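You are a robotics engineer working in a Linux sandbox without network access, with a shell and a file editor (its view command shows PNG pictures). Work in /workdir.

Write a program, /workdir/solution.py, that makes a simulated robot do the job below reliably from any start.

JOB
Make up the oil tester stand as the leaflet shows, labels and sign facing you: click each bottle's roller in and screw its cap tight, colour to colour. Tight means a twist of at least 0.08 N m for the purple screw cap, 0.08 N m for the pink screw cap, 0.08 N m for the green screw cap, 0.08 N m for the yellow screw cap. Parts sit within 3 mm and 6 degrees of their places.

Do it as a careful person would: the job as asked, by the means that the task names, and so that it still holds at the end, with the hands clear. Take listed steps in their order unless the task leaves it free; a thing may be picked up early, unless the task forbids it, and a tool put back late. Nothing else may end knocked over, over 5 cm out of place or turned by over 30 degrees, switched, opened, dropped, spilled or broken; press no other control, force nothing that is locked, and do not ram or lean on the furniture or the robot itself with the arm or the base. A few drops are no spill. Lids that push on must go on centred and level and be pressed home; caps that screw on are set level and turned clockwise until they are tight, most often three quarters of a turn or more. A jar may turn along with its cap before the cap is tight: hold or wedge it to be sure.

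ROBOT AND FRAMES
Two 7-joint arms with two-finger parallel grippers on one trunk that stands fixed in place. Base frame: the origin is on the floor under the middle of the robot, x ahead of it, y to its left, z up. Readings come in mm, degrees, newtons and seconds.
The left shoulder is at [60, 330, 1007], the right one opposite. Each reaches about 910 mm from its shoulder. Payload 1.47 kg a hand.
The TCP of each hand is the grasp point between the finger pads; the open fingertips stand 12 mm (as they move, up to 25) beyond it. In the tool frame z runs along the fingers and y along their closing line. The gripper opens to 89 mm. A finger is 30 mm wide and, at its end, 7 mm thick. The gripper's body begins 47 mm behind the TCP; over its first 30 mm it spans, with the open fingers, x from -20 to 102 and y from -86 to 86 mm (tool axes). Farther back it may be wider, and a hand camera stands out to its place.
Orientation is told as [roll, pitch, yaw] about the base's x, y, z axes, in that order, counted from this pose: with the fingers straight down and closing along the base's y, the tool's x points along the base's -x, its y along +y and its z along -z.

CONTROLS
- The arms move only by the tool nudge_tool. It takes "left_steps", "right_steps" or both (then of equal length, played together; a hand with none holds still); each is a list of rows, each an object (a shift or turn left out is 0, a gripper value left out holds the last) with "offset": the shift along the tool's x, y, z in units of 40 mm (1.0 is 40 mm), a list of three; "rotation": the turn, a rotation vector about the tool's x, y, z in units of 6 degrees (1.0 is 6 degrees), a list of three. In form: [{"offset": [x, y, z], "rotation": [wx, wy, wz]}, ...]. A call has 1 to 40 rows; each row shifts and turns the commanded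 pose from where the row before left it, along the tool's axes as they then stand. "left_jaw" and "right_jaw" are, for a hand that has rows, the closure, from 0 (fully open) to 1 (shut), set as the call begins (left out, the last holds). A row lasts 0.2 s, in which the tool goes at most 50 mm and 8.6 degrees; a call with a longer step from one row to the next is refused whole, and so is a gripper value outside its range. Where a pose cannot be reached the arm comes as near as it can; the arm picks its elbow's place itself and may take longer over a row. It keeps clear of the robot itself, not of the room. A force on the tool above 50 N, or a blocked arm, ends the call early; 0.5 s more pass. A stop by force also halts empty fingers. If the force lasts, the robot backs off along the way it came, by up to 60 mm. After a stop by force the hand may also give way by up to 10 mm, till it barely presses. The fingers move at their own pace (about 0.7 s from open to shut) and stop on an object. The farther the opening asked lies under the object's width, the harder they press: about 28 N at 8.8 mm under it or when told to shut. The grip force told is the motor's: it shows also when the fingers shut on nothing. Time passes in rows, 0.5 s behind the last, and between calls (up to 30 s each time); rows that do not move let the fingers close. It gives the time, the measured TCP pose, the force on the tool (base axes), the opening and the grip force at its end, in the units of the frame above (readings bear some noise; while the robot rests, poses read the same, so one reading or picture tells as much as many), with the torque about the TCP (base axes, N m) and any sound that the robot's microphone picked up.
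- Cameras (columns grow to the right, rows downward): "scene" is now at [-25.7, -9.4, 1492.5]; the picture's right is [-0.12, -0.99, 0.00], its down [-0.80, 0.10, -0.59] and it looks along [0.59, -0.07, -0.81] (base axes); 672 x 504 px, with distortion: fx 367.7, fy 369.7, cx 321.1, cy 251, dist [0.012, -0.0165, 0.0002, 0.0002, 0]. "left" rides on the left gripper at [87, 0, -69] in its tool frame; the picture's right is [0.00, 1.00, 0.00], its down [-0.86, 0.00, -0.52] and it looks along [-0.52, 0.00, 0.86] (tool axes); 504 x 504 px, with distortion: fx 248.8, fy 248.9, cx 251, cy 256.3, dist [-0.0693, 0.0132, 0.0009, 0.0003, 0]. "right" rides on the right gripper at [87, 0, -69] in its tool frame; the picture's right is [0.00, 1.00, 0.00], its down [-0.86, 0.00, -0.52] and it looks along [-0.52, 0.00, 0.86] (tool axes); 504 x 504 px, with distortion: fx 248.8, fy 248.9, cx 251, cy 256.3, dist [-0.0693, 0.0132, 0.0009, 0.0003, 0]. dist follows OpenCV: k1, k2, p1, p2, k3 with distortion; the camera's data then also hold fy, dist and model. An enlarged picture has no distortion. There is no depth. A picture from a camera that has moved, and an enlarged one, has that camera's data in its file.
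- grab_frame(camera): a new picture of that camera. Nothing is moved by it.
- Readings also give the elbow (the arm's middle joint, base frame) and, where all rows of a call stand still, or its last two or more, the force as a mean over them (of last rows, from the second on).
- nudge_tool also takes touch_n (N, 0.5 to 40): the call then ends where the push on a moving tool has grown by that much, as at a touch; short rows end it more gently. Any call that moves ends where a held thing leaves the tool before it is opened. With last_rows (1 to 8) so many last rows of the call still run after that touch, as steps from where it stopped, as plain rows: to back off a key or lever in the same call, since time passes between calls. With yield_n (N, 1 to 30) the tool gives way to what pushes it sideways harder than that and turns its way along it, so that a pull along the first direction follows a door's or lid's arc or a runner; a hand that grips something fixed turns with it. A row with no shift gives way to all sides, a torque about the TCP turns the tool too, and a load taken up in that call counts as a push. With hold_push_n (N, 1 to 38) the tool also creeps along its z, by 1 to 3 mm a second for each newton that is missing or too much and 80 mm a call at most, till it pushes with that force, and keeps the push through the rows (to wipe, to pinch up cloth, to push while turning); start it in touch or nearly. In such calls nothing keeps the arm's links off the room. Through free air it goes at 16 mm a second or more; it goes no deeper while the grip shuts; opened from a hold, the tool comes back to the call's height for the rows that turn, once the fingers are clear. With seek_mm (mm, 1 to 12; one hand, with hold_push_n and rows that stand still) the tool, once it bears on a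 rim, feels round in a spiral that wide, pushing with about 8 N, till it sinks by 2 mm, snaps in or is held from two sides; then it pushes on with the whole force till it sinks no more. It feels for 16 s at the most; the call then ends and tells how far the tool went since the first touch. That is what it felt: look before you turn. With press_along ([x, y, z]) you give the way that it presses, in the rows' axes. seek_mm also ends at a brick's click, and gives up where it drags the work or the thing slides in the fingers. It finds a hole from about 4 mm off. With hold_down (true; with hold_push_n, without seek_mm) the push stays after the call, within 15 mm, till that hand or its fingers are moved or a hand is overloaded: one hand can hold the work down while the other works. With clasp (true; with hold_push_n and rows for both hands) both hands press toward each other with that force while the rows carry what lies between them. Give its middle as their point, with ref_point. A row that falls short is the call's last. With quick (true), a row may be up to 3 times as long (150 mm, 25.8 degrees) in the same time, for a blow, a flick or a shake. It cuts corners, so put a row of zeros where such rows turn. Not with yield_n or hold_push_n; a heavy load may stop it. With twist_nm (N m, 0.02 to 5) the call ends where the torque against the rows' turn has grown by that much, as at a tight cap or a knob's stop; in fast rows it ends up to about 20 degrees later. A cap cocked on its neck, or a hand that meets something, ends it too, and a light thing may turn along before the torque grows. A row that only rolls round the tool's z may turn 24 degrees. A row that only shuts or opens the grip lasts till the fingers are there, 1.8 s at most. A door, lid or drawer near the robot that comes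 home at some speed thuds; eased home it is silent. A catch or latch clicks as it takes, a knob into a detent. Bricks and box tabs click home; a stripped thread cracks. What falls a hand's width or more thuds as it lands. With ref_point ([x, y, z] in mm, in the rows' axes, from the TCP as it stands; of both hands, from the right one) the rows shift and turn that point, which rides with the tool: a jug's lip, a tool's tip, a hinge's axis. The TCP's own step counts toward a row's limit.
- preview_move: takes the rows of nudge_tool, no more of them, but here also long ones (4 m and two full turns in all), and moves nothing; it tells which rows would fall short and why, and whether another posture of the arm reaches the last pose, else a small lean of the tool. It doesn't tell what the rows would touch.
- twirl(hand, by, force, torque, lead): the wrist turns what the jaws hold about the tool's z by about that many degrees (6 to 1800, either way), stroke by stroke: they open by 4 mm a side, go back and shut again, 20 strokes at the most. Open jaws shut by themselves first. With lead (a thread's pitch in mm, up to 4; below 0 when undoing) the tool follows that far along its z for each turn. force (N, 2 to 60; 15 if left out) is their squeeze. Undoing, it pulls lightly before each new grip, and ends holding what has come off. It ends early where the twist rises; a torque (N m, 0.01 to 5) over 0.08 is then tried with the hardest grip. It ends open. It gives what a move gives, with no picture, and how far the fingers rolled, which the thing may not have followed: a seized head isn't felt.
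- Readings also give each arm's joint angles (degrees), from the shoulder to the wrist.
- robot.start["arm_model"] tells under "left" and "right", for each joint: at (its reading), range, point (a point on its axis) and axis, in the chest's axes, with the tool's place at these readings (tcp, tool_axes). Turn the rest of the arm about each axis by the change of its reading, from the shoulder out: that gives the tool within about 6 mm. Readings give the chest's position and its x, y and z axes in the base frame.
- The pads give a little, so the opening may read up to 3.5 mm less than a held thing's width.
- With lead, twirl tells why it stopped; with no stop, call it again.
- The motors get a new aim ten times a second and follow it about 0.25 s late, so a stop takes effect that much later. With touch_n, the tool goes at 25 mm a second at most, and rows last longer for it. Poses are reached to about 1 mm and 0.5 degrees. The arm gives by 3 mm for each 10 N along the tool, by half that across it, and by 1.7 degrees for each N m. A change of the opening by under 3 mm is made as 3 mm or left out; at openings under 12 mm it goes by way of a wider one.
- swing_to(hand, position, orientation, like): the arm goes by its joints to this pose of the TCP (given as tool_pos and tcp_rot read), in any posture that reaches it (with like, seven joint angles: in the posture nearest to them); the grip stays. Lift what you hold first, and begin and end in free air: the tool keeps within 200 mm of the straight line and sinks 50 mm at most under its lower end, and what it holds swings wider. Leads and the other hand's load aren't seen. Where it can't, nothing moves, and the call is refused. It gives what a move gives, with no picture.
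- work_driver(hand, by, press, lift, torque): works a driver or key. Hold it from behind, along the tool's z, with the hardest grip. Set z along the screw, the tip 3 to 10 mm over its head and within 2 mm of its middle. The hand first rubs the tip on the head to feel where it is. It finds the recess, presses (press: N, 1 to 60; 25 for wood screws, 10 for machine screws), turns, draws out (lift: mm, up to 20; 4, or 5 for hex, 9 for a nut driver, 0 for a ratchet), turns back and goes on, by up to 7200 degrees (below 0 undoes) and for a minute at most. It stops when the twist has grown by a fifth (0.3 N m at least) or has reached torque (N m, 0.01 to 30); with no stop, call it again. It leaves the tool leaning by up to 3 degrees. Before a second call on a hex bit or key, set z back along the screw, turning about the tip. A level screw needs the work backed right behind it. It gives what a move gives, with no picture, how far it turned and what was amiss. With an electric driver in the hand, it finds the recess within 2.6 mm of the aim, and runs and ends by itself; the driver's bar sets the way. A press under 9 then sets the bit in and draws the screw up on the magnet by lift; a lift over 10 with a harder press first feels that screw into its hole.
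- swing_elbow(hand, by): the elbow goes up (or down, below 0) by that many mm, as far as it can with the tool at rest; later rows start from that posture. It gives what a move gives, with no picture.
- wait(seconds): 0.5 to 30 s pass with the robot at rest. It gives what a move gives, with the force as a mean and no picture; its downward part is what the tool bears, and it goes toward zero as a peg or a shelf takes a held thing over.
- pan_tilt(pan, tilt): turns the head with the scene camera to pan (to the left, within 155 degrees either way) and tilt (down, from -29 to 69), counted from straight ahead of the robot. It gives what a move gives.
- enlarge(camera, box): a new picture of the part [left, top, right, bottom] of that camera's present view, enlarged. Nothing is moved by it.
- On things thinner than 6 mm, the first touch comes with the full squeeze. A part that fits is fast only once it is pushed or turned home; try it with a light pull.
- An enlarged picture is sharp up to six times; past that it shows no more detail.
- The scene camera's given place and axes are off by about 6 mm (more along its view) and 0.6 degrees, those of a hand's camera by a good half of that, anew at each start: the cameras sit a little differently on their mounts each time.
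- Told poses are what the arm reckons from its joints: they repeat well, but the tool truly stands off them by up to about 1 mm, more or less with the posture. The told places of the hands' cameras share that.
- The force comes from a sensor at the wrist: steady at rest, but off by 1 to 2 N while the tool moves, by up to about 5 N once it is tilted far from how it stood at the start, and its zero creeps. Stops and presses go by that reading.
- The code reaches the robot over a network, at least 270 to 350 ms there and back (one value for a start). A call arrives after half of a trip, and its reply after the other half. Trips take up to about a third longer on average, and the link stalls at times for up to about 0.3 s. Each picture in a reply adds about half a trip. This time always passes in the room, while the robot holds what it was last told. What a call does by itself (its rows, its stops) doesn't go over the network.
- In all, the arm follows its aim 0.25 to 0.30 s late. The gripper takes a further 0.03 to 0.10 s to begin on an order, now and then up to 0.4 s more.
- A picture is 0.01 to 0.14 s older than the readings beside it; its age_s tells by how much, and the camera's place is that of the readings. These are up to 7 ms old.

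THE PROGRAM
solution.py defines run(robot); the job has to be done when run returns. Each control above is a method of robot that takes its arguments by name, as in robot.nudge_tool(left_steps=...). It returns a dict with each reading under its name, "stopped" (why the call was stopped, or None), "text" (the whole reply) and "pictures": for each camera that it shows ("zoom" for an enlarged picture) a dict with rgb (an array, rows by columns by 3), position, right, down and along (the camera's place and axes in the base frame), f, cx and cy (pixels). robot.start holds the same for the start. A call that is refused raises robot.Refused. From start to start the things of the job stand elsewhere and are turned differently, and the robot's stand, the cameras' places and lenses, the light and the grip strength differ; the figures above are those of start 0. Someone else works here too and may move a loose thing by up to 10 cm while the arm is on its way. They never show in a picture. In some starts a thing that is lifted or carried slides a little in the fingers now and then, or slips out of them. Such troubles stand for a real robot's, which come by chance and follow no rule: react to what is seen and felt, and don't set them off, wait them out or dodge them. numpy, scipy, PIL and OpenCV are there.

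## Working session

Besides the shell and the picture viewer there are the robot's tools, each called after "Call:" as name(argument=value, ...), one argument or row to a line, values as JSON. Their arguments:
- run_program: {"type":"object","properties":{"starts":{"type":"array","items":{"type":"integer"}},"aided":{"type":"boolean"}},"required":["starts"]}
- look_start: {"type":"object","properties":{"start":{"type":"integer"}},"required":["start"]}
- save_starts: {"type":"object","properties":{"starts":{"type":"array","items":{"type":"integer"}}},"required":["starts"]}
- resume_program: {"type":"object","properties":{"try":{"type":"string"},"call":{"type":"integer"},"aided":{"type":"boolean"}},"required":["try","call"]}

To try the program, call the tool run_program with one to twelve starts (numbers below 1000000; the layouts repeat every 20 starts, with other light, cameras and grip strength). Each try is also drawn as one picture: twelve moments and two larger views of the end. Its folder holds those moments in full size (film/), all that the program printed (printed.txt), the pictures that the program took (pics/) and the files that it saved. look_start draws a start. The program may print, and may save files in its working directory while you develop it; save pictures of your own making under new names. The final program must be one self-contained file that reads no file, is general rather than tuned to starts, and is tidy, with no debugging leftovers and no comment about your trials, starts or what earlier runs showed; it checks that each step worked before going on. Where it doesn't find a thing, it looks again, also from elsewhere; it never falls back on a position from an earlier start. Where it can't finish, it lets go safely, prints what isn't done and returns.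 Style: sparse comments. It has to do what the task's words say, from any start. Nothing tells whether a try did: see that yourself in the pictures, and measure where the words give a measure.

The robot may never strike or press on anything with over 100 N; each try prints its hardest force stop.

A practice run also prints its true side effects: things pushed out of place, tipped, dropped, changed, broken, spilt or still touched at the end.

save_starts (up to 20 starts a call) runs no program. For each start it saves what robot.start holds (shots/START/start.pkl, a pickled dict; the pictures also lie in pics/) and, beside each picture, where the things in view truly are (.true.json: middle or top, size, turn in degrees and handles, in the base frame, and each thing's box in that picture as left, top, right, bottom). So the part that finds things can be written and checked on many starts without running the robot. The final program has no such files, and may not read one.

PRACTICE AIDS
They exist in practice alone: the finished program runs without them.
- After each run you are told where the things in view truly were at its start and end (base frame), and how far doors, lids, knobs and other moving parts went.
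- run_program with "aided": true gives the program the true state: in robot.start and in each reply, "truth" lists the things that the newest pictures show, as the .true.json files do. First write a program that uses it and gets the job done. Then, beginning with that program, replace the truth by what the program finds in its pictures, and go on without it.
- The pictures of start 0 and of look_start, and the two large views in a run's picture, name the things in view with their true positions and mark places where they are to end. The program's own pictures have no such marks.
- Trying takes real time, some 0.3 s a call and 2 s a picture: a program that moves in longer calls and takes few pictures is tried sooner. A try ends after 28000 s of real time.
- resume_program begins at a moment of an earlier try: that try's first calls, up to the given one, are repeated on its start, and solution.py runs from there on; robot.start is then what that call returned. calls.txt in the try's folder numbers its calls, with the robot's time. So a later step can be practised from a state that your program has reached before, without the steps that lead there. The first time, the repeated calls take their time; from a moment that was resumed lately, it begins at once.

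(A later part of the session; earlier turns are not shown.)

```bash
cd /workdir; ls; wc -l src/*.py dev/hooks.py; cat build.sh; cat src/1_geometry.py src/2_pictures.py src/3_calib.py
```

```text
__pycache__
build.sh
dev
mont.py
pics
runs
shots
show.py
solution.py
src
start0
   99 src/1_geometry.py
  142 src/2_pictures.py
   77 src/3_calib.py
  211 src/4_parts.py
  193 src/5_arm.py
  608 src/6_job.py
   60 dev/hooks.py
 1390 total
#!/bin/bash
# build.sh            -> final program;  build.sh dev [extra files] -> with dev hooks
cd /workdir
if [ "$1" = dev ]; then shift; cat src/*.py dev/hooks.py "$@" > solution.py; else cat src/*.py > solution.py; fi
python3 -m py_compile solution.py && wc -l solution.py
"""Make up the oil tester stand: bottles, rollers, caps, scent strip holder, sign."""
from dataclasses import dataclass, replace
from functools import cached_property
from itertools import product

import cv2
import numpy as np
from scipy.spatial.transform import Rotation

# Lengths are in mm, angles in degrees, forces in N.

# ---------------------------------------------------------------- geometry

UP = np.array([0.0, 0.0, 1.0])


def vec(*values):
    return np.array(values, float)


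def norm(v):
    return np.linalg.norm(v, axis=-1)


def wrap(angle, period=360):
    return (angle + period / 2) % period - period / 2


def turn(axis, angle):
    return Rotation.from_euler(axis, angle, degrees=True).as_matrix()


def heading(yaw):
    return turn("z", yaw)[:, 0]


def bearing(v):
    return float(np.degrees(np.arctan2(v[1], v[0])))


def grid(*axes):
    return np.array(list(product(*axes)), float)


def steps(reach, step):
    return np.arange(-reach, reach + step / 2, step)


class Pose:
    def __init__(self, p=(0, 0, 0), R=np.eye(3)):
        self.p, self.R = np.array(p, float), R

    def __call__(self, points):
        return np.asarray(points, float) @ self.R.T + self.p

    def __matmul__(self, other):
        return Pose(self(other.p), self.R @ other.R)

    def inverse(self):
        return Pose(-self.p @ self.R, self.R.T)

    def shifted(self, offset):
        return Pose(self.p + offset, self.R)

    @property
    def yaw(self):
        return bearing(self.R[:, 0])


def line(a, b, n):
    """Edge samples: n pairs of a point and one a little farther along."""
    a, b = vec(*a), vec(*b)
    points = np.linspace(a, b, n)
    return np.stack([points, points + 0.1 * (b - a) / norm(b - a)], 1)


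def rectangle(x, y, z, half_x, half_y, spacing=3.0, corner=1.5):
    sides = []
    for k in (1, -1):
        ends = k * vec(half_x - corner, half_y - corner)
        sides.append(line((-ends[0], -k * half_y, 0), (ends[0], -k * half_y, 0), int(2 * half_x / spacing)))
        sides.append(line((k * half_x, -ends[1], 0), (k * half_x, ends[1], 0), int(2 * half_y / spacing)))
    return np.vstack(sides) + vec(x, y, z)


def ring(radius, z, n=16):
    angles = np.arange(n) * 2 * np.pi / n
    return np.c_[radius * np.cos(angles), radius * np.sin(angles), np.full(n, z)]


def circle(radius, z, n=48):
    points = ring(radius, z, n)
    return np.stack([points, points + 0.1 * np.cross(UP, points) / radius], 1)


def block(xs, ys, zs, spacing):
    """Points that fill a box."""
    return grid(*(np.linspace(a, b, int(np.ceil((b - a) / spacing)) + 1) for a, b in (xs, ys, zs)))


# ---------------------------------------------------------------- pictures

def ramp(x, zero, one):
    return np.clip((x - zero) / (one - zero), 0, 1)


def sample(image, uv, border=cv2.BORDER_REPLICATE):
    flat = np.float32(uv).reshape(-1, 2)
    maps = np.pad(flat, ((0, -len(flat) % 1024), (0, 0))).reshape(-1, 1024, 2)
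    values = cv2.remap(image, maps, None, cv2.INTER_LINEAR, borderMode=border)
    return values.reshape(-1, *image.shape[2:])[:len(flat)].reshape(*uv.shape[:-1], *image.shape[2:])


class View:
    """An enlarged (pinhole) picture with the pose of its camera."""

    def __init__(self, picture, correction=Pose(), balance=1.0):
        axes = np.c_[picture["right"], picture["down"], picture["along"]]
        self.eye = Pose(picture["position"], Rotation.from_matrix(axes).as_matrix()) @ correction
        self.f, self.centre = picture["f"], vec(picture["cx"], picture["cy"])
        self.rgb = cv2.GaussianBlur(np.float32(picture["rgb"] * balance), (0, 0), 0.8)

    def project(self, points):
        q = (points - self.eye.p) @ self.eye.R
        return self.centre + self.f * q[..., :2] / np.maximum(q[..., 2:], 1)

    def unproject(self, uv, z):
        ray = self.eye.R @ np.r_[(uv - self.centre) / self.f, 1]
        return self.eye.p + ray * (z - self.eye.p[2]) / ray[2]

    def scale(self, point):
        return self.f / ((point - self.eye.p) @ self.eye.R[:, 2])

    def shows(self, uv, margin=3):
        return np.all((uv > margin) & (uv < vec(*self.rgb.shape[1::-1]) - 1 - margin), -1)

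    @cached_property
    def tone(self):
        return np.sqrt(self.rgb) * 16

    @cached_property
    def shades(self):
        """For each shade, how well each pixel shows it (0 to 1)."""
        hue, saturation, value = cv2.split(cv2.cvtColor(self.rgb / 255, cv2.COLOR_RGB2HSV))
        small = cv2.resize(np.uint8(np.clip(value, 0.02, 1) * 255), None, fx=0.25, fy=0.25, interpolation=cv2.INTER_AREA)
        surroundings = cv2.medianBlur(small, min(int(self.f / 8) | 1, 125)) / np.float32(255)
        light = value / cv2.resize(surroundings, value.shape[::-1])
        grain = self.f / 160
        detail = cv2.GaussianBlur(abs(light - cv2.GaussianBlur(light, (0, 0), grain)), (0, 0), grain)

        def near(centre, full, none):
            return ramp(abs(wrap(hue - centre)), none, full)

        shades = {
            "purple": near(275, 35, 60) * ramp(saturation, 0.08, 0.2),
            "pink": near(350, 20, 32) * ramp(saturation, 0.15, 0.27) * ramp(light, 0.45, 0.6),
            "green": near(125, 45, 60) * ramp(saturation, 0.15, 0.28),
            "yellow": near(48, 8, 13) * ramp(saturation, 0.52, 0.66),
            "busy": ramp(detail, 0.02, 0.06) * ramp(saturation, 0.5, 0.35),
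            "blank": ramp(detail, 0.05, 0.02) * ramp(saturation, 0.3, 0.22) * ramp(light, 0.6, 1.0),
        }
        dark = np.maximum(near(10, 25, 38) * ramp(light, 0.66, 0.48), ramp(light, 0.36, 0.26))
        shades["glass"] = dark * (1 - shades["purple"]) * (1 - shades["green"]) * (1 - shades["yellow"])
        return shades

    def explain(self, points):
        """Play down the pixels that the hull of these points accounts for."""
        mask = np.zeros(self.rgb.shape[:2], np.uint8)
        cv2.fillConvexPoly(mask, cv2.convexHull(np.int32(self.project(points).clip(-9999, 9999).round())), 1)
        mask = cv2.dilate(mask, np.ones((5, 5), np.uint8)) > 0
        for shade in self.shades.values():
            shade[mask] = np.minimum(shade[mask], 0.25)


def find_edges(image, uv, normals, reach):
    """Offset and strength of the best edge along each normal; in a one-channel image only rising ones count."""
    offsets = steps(np.ceil(reach) + 1, 0.5)
    along = normals[:, ::-1] * vec(-1, 1)
    spots = uv[:, None, None] + offsets[:, None, None] * normals[:, None, None] + vec(-2, 0, 2)[:, None] * along[:, None, None]
    profile = sample(image, spots).mean(2)
    slope = profile[:, 2:] - profile[:, :-2]
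    slope, offsets = slope if image.ndim == 2 else norm(slope), offsets[1:-1]
    inner = slope[:, 1:-1]
    peaks = np.where((inner >= slope[:, :-2]) & (inner >= slope[:, 2:]), inner, 0)
    best = np.argmax(peaks * np.exp(-0.5 * (offsets[1:-1] / reach) ** 2), 1)
    rows = np.arange(len(best))
    before, top, after = slope[rows, best], slope[rows, best + 1], slope[rows, best + 2]
    fine = 0.25 * (after - before) / np.maximum(2 * top - before - after, 1e-3)
    return offsets[best + 1] + np.clip(fine, -0.5, 0.5), peaks[rows, best]


def project_edges(view, edges):
    uv = view.project(edges)
    along = uv[:, 1] - uv[:, 0]
    return uv[:, 0], along[:, ::-1] * vec(-1, 1) / np.maximum(norm(along), 1e-9)[:, None]


def fit_edges(shots, pose, spread, reaches, faintest=4.0):
    """Move a pose till its edges lie on those in the pictures; also tell the share that do.

    Each shot is (view, image, edges); spread gives how far each shift and turn may be off.
    """
    start, x = pose, np.zeros(6)
    prior = np.diag(1 / np.maximum(spread, 1e-4) ** 2)

    def moved(x):
        return Pose(start.p + x[:3], Rotation.from_rotvec(x[3:], degrees=True).as_matrix() @ start.R)

    for reach in reaches:
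        slopes, gaps, count = [], [], 0
        for view, image, edges in shots:
            edges = edges(view, pose) if callable(edges) else edges
            uv, normals = project_edges(view, pose(edges))
            scale = view.scale(pose(edges[:, 0].mean(0)))
            offset, strength = find_edges(image, uv, normals, max(1.5, reach * scale))
            shown = view.shows(uv)
            keep = shown & (strength > faintest)
            count += shown.sum()
            nudged = [view.project(moved(x + 0.01 * e)(edges[:, 0])) for e in np.eye(6)]
            slopes.append(np.stack([((n - uv) * normals).sum(1) / 0.01 for n in nudged], 1)[keep] / scale)
            gaps.append(offset[keep] / scale)
        slopes, gaps, change = np.vstack(slopes), np.concatenate(gaps), np.zeros(6)
        for width in (1.0, 0.6, 0.35, 0.25, 0.25):
            weighted = slopes.T / (1 + ((gaps - slopes @ change) / (width * reach)) ** 2) / 0.3 ** 2
            change = np.linalg.solve(weighted @ slopes + prior, weighted @ gaps - prior @ x)
        x = x + change
        pose = moved(x)
    return pose, np.sum(abs(gaps - slopes @ change) < 0.7 * reaches[-1]) / max(count, 1)


def best_shift(shots, pose, shifts):
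    """The shift of a pose that lays its edges on the strongest edges in the pictures."""
    total = 0
    for view, image, edges in shots:
        edges = pose(edges(view, pose) if callable(edges) else edges)
        normals = project_edges(view, edges)[1] * max(1.0, 0.4 * view.scale(edges[:, 0].mean(0)))
        uv = view.project(edges[:, 0] + shifts[:, None])
        rise = sample(image, uv + normals) - sample(image, uv - normals)
        total = total + np.tanh((rise if image.ndim == 2 else norm(rise)) / 20).sum(1)
    return pose.shifted(shifts[np.argmax(total)])


# ---------------------------------------------------------------- hand camera

# Outline of a finger: ends of each edge as (tool x, outward from the pad, tool z from the tip) and its samples.
FINGER_EDGES = (
    ((10, 0, -1.56), (-10, 0, -1.56), 14),
    ((-14.54, 0, -7), (-14.54, 0, -22), 12),
    ((15.96, 6.88, -18), (15.96, 6.88, -5), 14),
    ((15.53, 6, -2.26), (15.53, 3, -2.26), 5),
    ((7.88, 13.86, -30), (7.88, 13.86, -13), 12),
)


def fingertip(width):
    """How far the fingertips stand beyond the TCP at this opening."""
    return np.sqrt(55 ** 2 - (width / 2 - 9) ** 2) - 29.9


def finger_edges(width, side):
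    edges = [line(a, b, n) if side > 0 else line(b, a, n) for a, b, n in FINGER_EDGES]
    return (np.vstack(edges) + vec(0, width / 2, fingertip(width))) * vec(1, side, 1)


def camera_correction(pictures, mount):
    """How the camera truly sits, from (view, opening, side) pictures of the fingers."""
    shots = []
    for view, width, side in pictures:
        view.eye = Pose()
        shots.append((view, view.tone.mean(2), mount.inverse()(finger_edges(width, side))))
    pose = best_shift(shots, Pose(), grid(steps(9, 0.75), steps(9, 0.75), steps(12, 1.5)))
    pose, share = fit_edges(shots, pose, vec(4, 4, 6, 0.3, 0.3, 0.3), (2, 1.2, 0.8, 0.5, 0.4, 0.4))
    return pose.inverse(), share


# ---------------------------------------------------------------- the stand

# The stand's frame lies in the middle of its top, x away from the robot.
COLOURS = ("purple", "pink", "green", "yellow")
STAND_HEIGHT = 30
BOARD_HEIGHT = 9
PATCH = {colour: vec(-44, 115 - 58 * k, 0) for k, colour in enumerate(COLOURS)}
SOCKET = {colour: vec(-18, 115 - 58 * k, -20) for k, colour in enumerate(COLOURS)}
HOLE = vec(-5, -118, -14)
SLOT = vec(40, 28, -16)
STAND_EDGES = np.vstack([*(rectangle(*p, 6, 15) for p in PATCH.values()),
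                         *(rectangle(x, y, -2, 13.5, 13.5) for x, y, _ in SOCKET.values()),
                         rectangle(*SLOT[:2], -2, 1.5, 61.4, 4, 1.3),
                         circle(16, -2, 40) + HOLE * (1, 1, 0)])
STAND_BODY = block((-55, 55), (-150, 150), (-STAND_HEIGHT, 0), 10)


def white_balance(view, stand):
    """Gains that give the stand's four colour patches their usual mean colour."""
    spots = [stand(p + grid(steps(3, 3), steps(9, 3), [0])) for p in PATCH.values()]
    return vec(118, 100, 82) / np.mean([np.median(sample(view.rgb, view.project(s)), 0) for s in spots], 0)


def fit_stand(views, guess, reaches=(2.5, 1.5, 0.8, 0.8)):
    return fit_edges([(v, v.tone, STAND_EDGES) for v in views], guess, vec(5, 5, 5, 0, 0, 3), reaches)


def find_stand(view):
    """The stand's pose from its purple and green patches, or None."""
    def blobs(colour):
        _, _, stats, centres = cv2.connectedComponentsWithStats(np.uint8(view.shades[colour] > 0.5))
        return [view.unproject(c, view.eye.p[2] - 1) - view.eye.p for c in centres[1:][stats[1:, 4] > 20]]

    best, best_share = None, 0.4
    for purple, green in product(blobs("purple"), blobs("green")):
        depth = norm(PATCH["purple"] - PATCH["green"]) / max(norm(purple - green), 1e-6)
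        yaw = wrap(bearing(purple - green) - 90)
        if 100 < depth < 1000 and abs(yaw) < 50:
            R = turn("z", yaw)
            pose, share = fit_stand([view], Pose(view.eye.p + depth * purple - R @ PATCH["purple"], R))
            if share > best_share:
                best, best_share = pose, share
    return best
```

```bash
cd /workdir; cat src/4_parts.py src/5_arm.py
```

```text
# ---------------------------------------------------------------- the parts

# A part's frame lies in the middle of its foot, z along its axis; its print faces -x.

def tube(radius, low, high, spacing):
    """Points with their normals, six numbers each."""
    rows = [np.c_[ring(radius, z, 16), ring(1, 0, 16)] for z in np.arange(low + spacing / 2, high, spacing)]
    return np.vstack(rows)


def disc(inner, outer, z, spacing):
    points = grid(steps(outer, spacing), steps(outer, spacing), [z])
    points = points[(norm(points[:, :2]) >= inner) & (norm(points[:, :2]) < outer - 0.5)]
    return np.c_[points, np.tile(UP, (len(points), 1))]


def bottle_faces(quarters, heights):
    face = grid([-13], (-8, 0, 8), heights, [-1], [0], [0]).reshape(-1, 2, 3)
    return np.vstack([(face @ turn("z", 90 * k).T).reshape(-1, 6) for k in quarters])


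def card(ys, zs):
    return grid([-1], ys, zs, [-1], [0], [0])


def crescent():
    points = card(steps(14, 2), 50 + steps(14, 2))
    return points[(norm(points[:, 1:3] - (0, 50)) < 13.5) & (norm(points[:, 1:3] - (-6.5, 51.5)) > 13.7)]


def sign_print():
    """The sign's rim, both flanks of its border line and the back of its moon, as edges that rise toward the card."""
    frames = [rectangle(0, 0, 0, 60, 62.5, 4, 3), rectangle(0, 0, 0, 55.2, 57.7, 4, 4), rectangle(0, 0, 0, 56.8, 59.3, 4, 4)[:, ::-1]]
    moon = circle(14.5, 0, 40)[:, ::-1] - vec(0, 12.5, 0)
    flat = np.vstack(frames + [moon[moon[:, 0, 0] > -2]])
    edges = np.stack([np.full(flat.shape[:2], -1.0), flat[..., 0], flat[..., 1] + 62.5], -1)
    return edges[edges[:, 0, 2] > 20]


@dataclass(frozen=True, eq=False)
class Kind:
    name: str
    width: float
    middle: float
    outline: np.ndarray     # corners of what the shades cover
    body: np.ndarray        # points that must not be hit
    skin: dict              # shade -> points with normals; "own" is the part's colour
    rims: np.ndarray        # edges that show from above
    sides: int = 1          # how many turns about its axis look different
    rest: float = 0         # height of its foot over the ground as it is laid out

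    def silhouette(self, view, pose):
        hull = cv2.convexHull(np.float32(view.project(pose(self.outline))), returnPoints=False)[:, 0]
        pairs = zip(self.outline[hull], self.outline[np.roll(hull, 1)])
        return np.vstack([line(a + (b - a) / 8, b - (b - a) / 8, 2 + int(norm(b - a) / 2.5)) for a, b in pairs])

    def edges(self, view, pose):
        return np.vstack([self.silhouette(view, pose), self.rims])


SHOULDER_EDGES = rectangle(0, 0, 59.5, 12.75, 12.75, 2, 3)
BOTTLE = Kind(
    "bottle", 26, 36, np.vstack([grid((-12.75, 12.75), (-12.75, 12.75), (0.5, 59.5)), ring(8.2, 75.5)]),
    np.vstack([block((-13, 13), (-13, 13), (0, 62), 9), ring(8.5, 76, 8)]),
    {"glass": np.vstack([bottle_faces([0], (3, 10, 17)), bottle_faces((1, 2, 3), range(3, 45, 7)),
                         disc(0, 15, 60, 6), tube(8.2, 60, 76, 16), disc(0, 8.5, 76, 5)]),
     "own": np.vstack([bottle_faces([0], (24, 29, 48, 55)), bottle_faces((1, 2, 3), (49, 55))])},
    np.vstack([SHOULDER_EDGES, circle(8.2, 75.5, 32), circle(6, 76, 24)]), sides=24)
ROLLER = Kind(
    "roller", 14.8, 13, np.vstack([ring(7.3, 8.5), ring(7.3, 18), ring(5.8, 20.8)]),
    np.vstack([ring(5.5, 0, 6), ring(7.4, 8, 8), ring(7.4, 17, 8), [(0, 0, 23)]]),
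    {"own": np.vstack([tube(7.3, 8.5, 18, 3.2), disc(5.2, 7.4, 19, 1.8)])},
    np.vstack([circle(7.2, 18, 32), circle(5, 20, 32)]), rest=4)
CAP = Kind(
    "cap", 23, 17, np.vstack([ring(11.6, 0), ring(11.6, 32.3)]),
    np.vstack([ring(11.5, z, 10) for z in (0, 11, 22, 33.5)]),
    {"own": np.vstack([tube(11.3, 0, 33.5, 5.6), disc(0, 11.3, 33.5, 4.5)])}, circle(10.4, 34))
HOLDER = Kind(
    "holder", 30, 25, np.vstack([ring(15.2, 0), ring(15.2, 50)]),
    np.vstack([ring(15, z, 10) for z in (0, 12, 25, 38, 50, 65, 79)]),
    {"own": np.vstack([tube(15, 0, 50, 7), disc(11, 15, 50, 3)]), "busy": np.vstack([tube(7, 56, 77, 7), disc(0, 8, 75, 4)])},
    circle(15.1, 50, 64))
SIGN = Kind(
    "sign", 2, 50, crescent()[:, :3], block((0, 0), (-60, 60), (0, 125), 10),
    {"own": crescent(), "busy": np.vstack([card((-56, 56), range(25, 120, 10)), card(steps(30, 12), (80, 97))]),
     "blank": card((-44, -26, 26, 44), (30, 48, 66))}, sign_print(), sides=36, rest=2)


@dataclass(frozen=True)
class Part:
    kind: Kind
    colour: str

    def __str__(self):
        return self.kind.name if self.kind in (HOLDER, SIGN) else f"{self.colour} {self.kind.name}"


# ---------------------------------------------------------------- finding them

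COMPASS = ring(1, 0, 12)[:, :2]


def likeness(views, part, spots, turns):
    """How well the part explains the pictures, for each pair of a foot position and an orientation."""
    keys = [part.colour if key == "own" else key for key in part.kind.skin]
    hits, weights = np.zeros((2, len(keys) + 1, len(spots)))
    for view in views:
        def place(points):
            return spots[:, None] + points @ turns.transpose(0, 2, 1)

        def count(k, image, uv, weight):
            weight = weight * view.shows(uv)
            hits[k] += (sample(image, uv) * weight).sum(1)
            weights[k] += weight.sum(1)

        toward = np.einsum("ni,nij->nj", view.eye.p - spots - part.kind.middle * turns[:, :, 2], turns)
        toward /= norm(toward)[:, None]
        for k, (key, skin) in enumerate(zip(keys, part.kind.skin.values())):
            count(k, view.shades[key], view.project(place(skin[:, :3])), np.maximum(toward @ skin[:, 3:].T, 0))
        corners = view.project(place(part.kind.outline))
        halo = np.take_along_axis(corners, np.argmax(corners @ COMPASS.T, 1)[..., None], 1)
        halo += COMPASS * (1 + 2 * view.scale(spots))[:, None, None]
        halo = np.hstack([halo, (halo + np.roll(halo, 1, 1)) / 2])
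        count(-1, np.max([view.shades[key] for key in keys if key not in ("busy", "blank")], 0), halo, 1.0)
    shares = (hits[:-1] + 0.4) / (weights[:-1] + 0.5)
    return (weights[:-1].sum(0) > 1) * shares.prod(0) ** (1 / len(keys)) - hits[-1] / (weights[-1] + 1)


def is_upright(pose):
    return pose.R[2, 2] > 0.7


def polish(views, part, pose, strides=(4, 2, 1), heights=(0,)):
    """Slide and turn a pose on its ground to where it explains the pictures best."""
    moves = grid((0, -1, 1), (0, -1, 1), (0, -1, 1) if part.kind.sides > 1 or not is_upright(pose) else [0], heights)
    for stride in strides:
        for _ in range(5):
            turns = turn("z", 2 * stride * moves[:, 2]).reshape(-1, 3, 3) @ pose.R
            middles = pose(part.kind.middle * UP) + np.c_[stride * moves[:, :2], stride * moves[:, 3]]
            spots = middles - part.kind.middle * turns[:, :, 2]
            scores = likeness(views, part, spots, turns)
            best = np.argmax(scores)
            pose = Pose(spots[best], turns[best])
            if best == 0:
                break
    return pose, scores[best]


def postures(kind):
    """For standing and lying: the height of the middle over the ground, and the orientations."""
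    yield kind.rest + kind.middle, np.array([turn("z", 360 * k / kind.sides) for k in range(kind.sides)])
    if kind is not SIGN:
        rolls = (0, 90, 180, 270) if kind is BOTTLE else (0,)
        yield kind.width / 2, np.array([turn("ZYZ", (yaw, 90, roll)) for yaw in range(0, 360, 20) for roll in rolls])


def search(views, part, ground):
    """The likeliest pose of a part on the given ground points, and its likeness."""
    kind, found = part.kind, [(None, 0.0)]
    for height, turns in postures(kind):
        middles = ground + height * UP
        seen, covered = np.zeros((2, len(middles)))
        for view in views:
            shade = np.maximum(view.shades[part.colour], view.shades["glass"] * (kind is BOTTLE))
            uv = view.project(middles)
            seen += view.shows(uv)
            covered += view.shows(uv) * sample(cv2.GaussianBlur(shade, (0, 0), view.f / 80), uv)
        cover = covered / np.maximum(seen, 1)
        order = np.argsort(-cover)[:max(90, 6000 // len(turns))]
        middles = middles[order[cover[order] > 0.15]]
        if len(middles):
            every = np.tile(turns, (len(middles), 1, 1))
            spots = np.repeat(middles, len(turns), 0) - kind.middle * every[:, :, 2]
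            scores = likeness(views, part, spots, every)
            found += [polish(views, part, Pose(spots[k], every[k])) for k in np.argsort(-scores)[:3] if scores[k] > 0.3]
    return max(found, key=lambda f: f[1])


def pinpoint(view, part, guess, reach=6):
    """A part's exact pose from a close picture taken over it, or None if it isn't there."""
    kind, upright = part.kind, is_upright(guess)
    edges = kind.silhouette if not upright else SHOULDER_EDGES if kind is BOTTLE else kind.edges
    shots = [(view, view.tone, edges)]
    pose = best_shift(shots, guess, grid(steps(reach, 0.5), steps(reach, 0.5), [0]))
    pose, share = fit_edges(shots, pose, vec(2, 2, 1, 0, 0, 6 * (kind is BOTTLE or not upright)), (2, 1.2, 0.7, 0.5))
    return Pose(np.r_[pose.p[:2], guess.p[2]], pose.R) if share > 0.45 else None


def is_there(view, part, pose):
    return likeness([view], part, pose.p[None], pose.R[None])[0] > 0.3


def follow_slide(view, part, expected):
    """Where a held, upright part is: as expected, slid down in the fingers, or (None) not to be seen."""
    shots, found = [(view, view.tone, part.kind.edges)], []
    for drop in range(0, int(0.8 * part.kind.middle), 3):
        pose, share = fit_edges(shots, expected.shifted(-drop * UP), vec(2, 2, 3, 2, 2, 0), (1.2, 0.8, 0.5, 0.4))
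        uv, normals = project_edges(view, pose(part.kind.edges(view, pose)))
        normals *= 0.3 * view.scale(pose(part.kind.middle * UP))
        contrast = np.tanh(norm(sample(view.tone, uv + normals) - sample(view.tone, uv - normals)) / 20).mean()
        slid = norm(pose.p - expected.p) > 3
        found.append((contrast - 0.04 * slid, share, pose if slid else expected))
    _, share, pose = max(found, key=lambda f: f[0])
    return pose if share > 0.5 else None


def fit_sign(view, guesses, spread):
    shots = [(view, view.tone[..., 2], SIGN.rims)]
    pose, share = max((fit_edges(shots, g, spread, (2, 1.2, 0.7, 0.5)) for g in guesses), key=lambda f: f[1])
    return pose if share > 0.5 else None


# ---------------------------------------------------------------- the arms

class Setback(Exception):
    """A step went wrong; a new attempt may mend it."""


FINGERS_DOWN = np.diag([-1.0, 1.0, -1.0])
CAMERA_AHEAD = turn("z", 180) @ FINGERS_DOWN
FULL_WIDTH = 88.9
CAMERA_DOWN = 31        # the tilt at which a hand's camera looks straight down


def lean(yaw, tilt, bank=0):
    """Tool axes with the camera on the side of the heading yaw and the fingers tilted toward it."""
    return turn("ZXY", (yaw, bank, -tilt)) @ CAMERA_AHEAD


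def angles_of(R):
    yaw, bank, tilt = Rotation.from_matrix(R @ CAMERA_AHEAD.T).as_euler("ZXY", degrees=True)
    return vec(yaw, -tilt, bank)


def hand_boxes(width):
    """The hand as boxes: lower and upper corners in (tool x, |tool y|, tool z)."""
    h, tip = width / 2, fingertip(width)
    return np.array([[(-15, h, tip - 38), (15, h + 7, tip)],
                     [(-10, h, tip - 38), (10, h + 14, tip - 9)],
                     [(-12, h, tip - 50), (12, h + 24, tip - 36)],
                     [(-18, 0, tip - 90), (18, h + 38, tip - 50)],
                     [(-20, 0, -77), (102, 45, -47)],
                     [(-42, 0, -300), (102, 55, -77)]])


def clearance(tool, width, obstacles, ground):
    """The least gap to the obstacles of a hand that comes straight down to this pose."""
    boxes = hand_boxes(width)
    corners = np.vstack([grid(*box.T) for box in boxes])
    if min(tool(corners * (1, k, 1))[:, 2].min() for k in (1, -1)) < ground + 1:
        return -1
    near = obstacles[norm(obstacles - tool.p) < 320]
    points = tool.inverse()(np.vstack([near - height * UP for height in (0, 8, 16, 28, 44, 65, 90)]))
    points[:, 1] = abs(points[:, 1])
    return norm(np.maximum(np.maximum(boxes[:, :1] - points, points - boxes[:, 1:]), 0)).min(initial=100)


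class Arm:
    """Moves are told for the point ref of the tool and with the angles of lean()."""

    def __init__(self, robot, hand):
        self.robot, self.hand, self.readings = robot, hand, robot.start
        self.side = 1 if hand == "left" else -1
        self.shoulder = vec(60, 330 * self.side, 1007)
        self.home = vec(560, 330 * self.side, 1000)
        self.ref = np.zeros(3)
        self.heard = ""
        self.lens = View(robot.start["pictures"][hand])
        self.mount = self.tool.inverse() @ self.lens.eye
        self.correction, self.balance = Pose(), 1.0
        self.sync()

    @property
    def tool(self):
        rpy = self.readings[f"{self.hand}_tcp_rot"]
        return Pose(self.readings[f"{self.hand}_tool_pos"], turn("xyz", rpy) @ FINGERS_DOWN)

    @property
    def width(self):
        return self.readings[f"{self.hand}_gripper_width"]

    @property
    def point(self):
        """Where the ref point is meant to be."""
        return self.tcp + lean(*self.angles) @ self.ref

    @property
    def reached(self):
        return self.tool(self.ref)

    def sync(self):
        self.sent = self.tool
        self.tcp, self.angles = self.sent.p, angles_of(self.sent.R)

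    def stretch(self, tool):
        """Distance from shoulder to wrist that a tool pose needs; the arm ends at about 645."""
        span = tool(-247 * UP) - self.shoulder
        along = span @ tool.R[:, 2]
        return np.hypot(along, np.sqrt(span @ span - along ** 2) - 76)

    def row(self, tcp, angles):
        # The robot rounds each row, so the remainder is carried into the next.
        offset = np.round(self.sent.inverse()(tcp), 1)
        rotation = np.round(Rotation.from_matrix(self.sent.R.T @ lean(*angles)).as_rotvec(degrees=True), 1)
        self.sent = self.sent @ Pose(offset, Rotation.from_rotvec(rotation, degrees=True).as_matrix())
        return {"offset": (offset / 40).tolist(), "rotation": (rotation / 6).tolist()}

    def push(self, *way, width=None, step=35.0, swing=7.0, rest=0, **stops):
        """Follow (point, angles) pairs, where None keeps either; true if a touch or twist ended it."""
        point, angles = self.point, self.angles
        path = []
        for to_point, to_angles in way:
            to_point = point if to_point is None else to_point
            to_angles = angles if to_angles is None else np.r_[to_angles, 0][:3]
            n = int(np.ceil(max(norm(to_point - point) / step, norm(to_angles - angles) / swing, 1)))
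            path += zip(np.linspace(point, to_point, n + 1)[1:], np.linspace(angles, to_angles, n + 1)[1:])
            point, angles = to_point, to_angles
        path = [(p - lean(*a) @ self.ref, a) for p, a in path + [(point, angles)] * rest]
        jaw = {} if width is None else {f"{self.hand}_jaw": float(np.clip(1 - width / FULL_WIDTH, 0, 1))}
        for first in range(0, len(path), 40):
            piece, origin = path[first:first + 40], self.tcp
            rows = [self.row(*pose) for pose in piece]
            try:
                self.readings = self.robot.nudge_tool(**{f"{self.hand}_steps": rows}, **jaw, **stops)
            except self.robot.Refused as refusal:
                self.sync()
                raise Setback(f"a move was refused: {refusal}")
            self.heard += str(self.readings.get("heard") or "")
            self.tcp, self.angles = piece[-1]
            stop = self.readings["stopped"]
            if stop:
                travel, angles = self.tcp - origin, self.angles
                self.sync()
                if "row's line" in stop:
                    self.tcp, self.angles = origin + travel * ((self.tcp - origin) @ travel) / (travel @ travel), angles
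                    self.sent = Pose(self.tcp, lean(*angles))
                elif "torque grew" not in stop:
                    raise Setback(stop)
                return True
        return False

    def move(self, *way, **options):
        """Like push, through free air, and sure to have arrived."""
        self.push(*way, rest=1, **options)
        goal = self.point, self.angles
        for again in (True, False):
            if norm(self.reached - goal[0]) < 4 and norm(wrap(angles_of(self.tool.R) - goal[1])) < 3:
                return
            self.sync()
            if again:
                self.push(goal, rest=1)
        raise Setback(f"the {self.hand} arm can't reach")

    def settle(self, point):
        for _ in range(3):
            miss = point - self.reached
            if norm(miss[:2]) < 0.3 and abs(miss[2]) < 0.6:
                break
            self.push((self.point + miss, None), rest=1)

    def rise(self, height, **options):
        self.move((self.point + height * UP, None), **options)

    def set_width(self, width):
        self.push(width=width, rest=4)

    def unfold(self):
        """Go to the home pose in the posture that the work is planned for."""
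        orientation = Rotation.from_matrix(lean(0, 15) @ FINGERS_DOWN).as_euler("xyz", degrees=True)
        self.readings = self.robot.swing_to(hand=self.hand, position=self.home.tolist(), orientation=orientation.tolist(),
                                            like=[0, 0, 0, 115, 0, 45, 0])
        self.sync()

    def park(self):
        self.ref = np.zeros(3)
        if norm(self.point - self.home) > 5:
            self.move((np.r_[self.point[:2], max(self.point[2], self.home[2] - 60)], None), (self.home, (0, 15)))

    def picture(self, box):
        reply = self.robot.enlarge(camera=self.hand, box=[int(b) for b in box])
        return View(reply["pictures"]["zoom"], self.correction, self.balance)

    def look(self, point, half):
        """An enlarged picture that shows so many mm to each side of a point."""
        self.lens.eye = self.tool @ self.mount @ self.correction
        size = self.lens.rgb.shape[0]
        half = np.clip(half * self.lens.scale(point), size / 12, size / 2)
        centre = np.clip(self.lens.project(point), half, size - half)
        return self.picture([*(centre - half), *(centre + half)])

    def under_camera(self, point, angles):
        """Where the ref point is, at this point's height, when the camera is straight over it."""
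        return point - (lean(*angles) @ (self.mount.p - self.ref)) * (1, 1, 0)

    def calibrate(self):
        """Find how the camera truly sits from the look of the fingers; true if that worked."""
        self.correction, pictures = Pose(), []
        for width in (FULL_WIDTH, 26.7):
            self.set_width(width)
            pictures += [(self.look(self.tool((5, k * (width / 2 + 6), 0)), 28), self.width, k) for k in (1, -1)]
        self.mount = self.tool.inverse() @ pictures[-1][0].eye
        self.correction, share = camera_correction(pictures, self.mount)
        return share > 0.7
```

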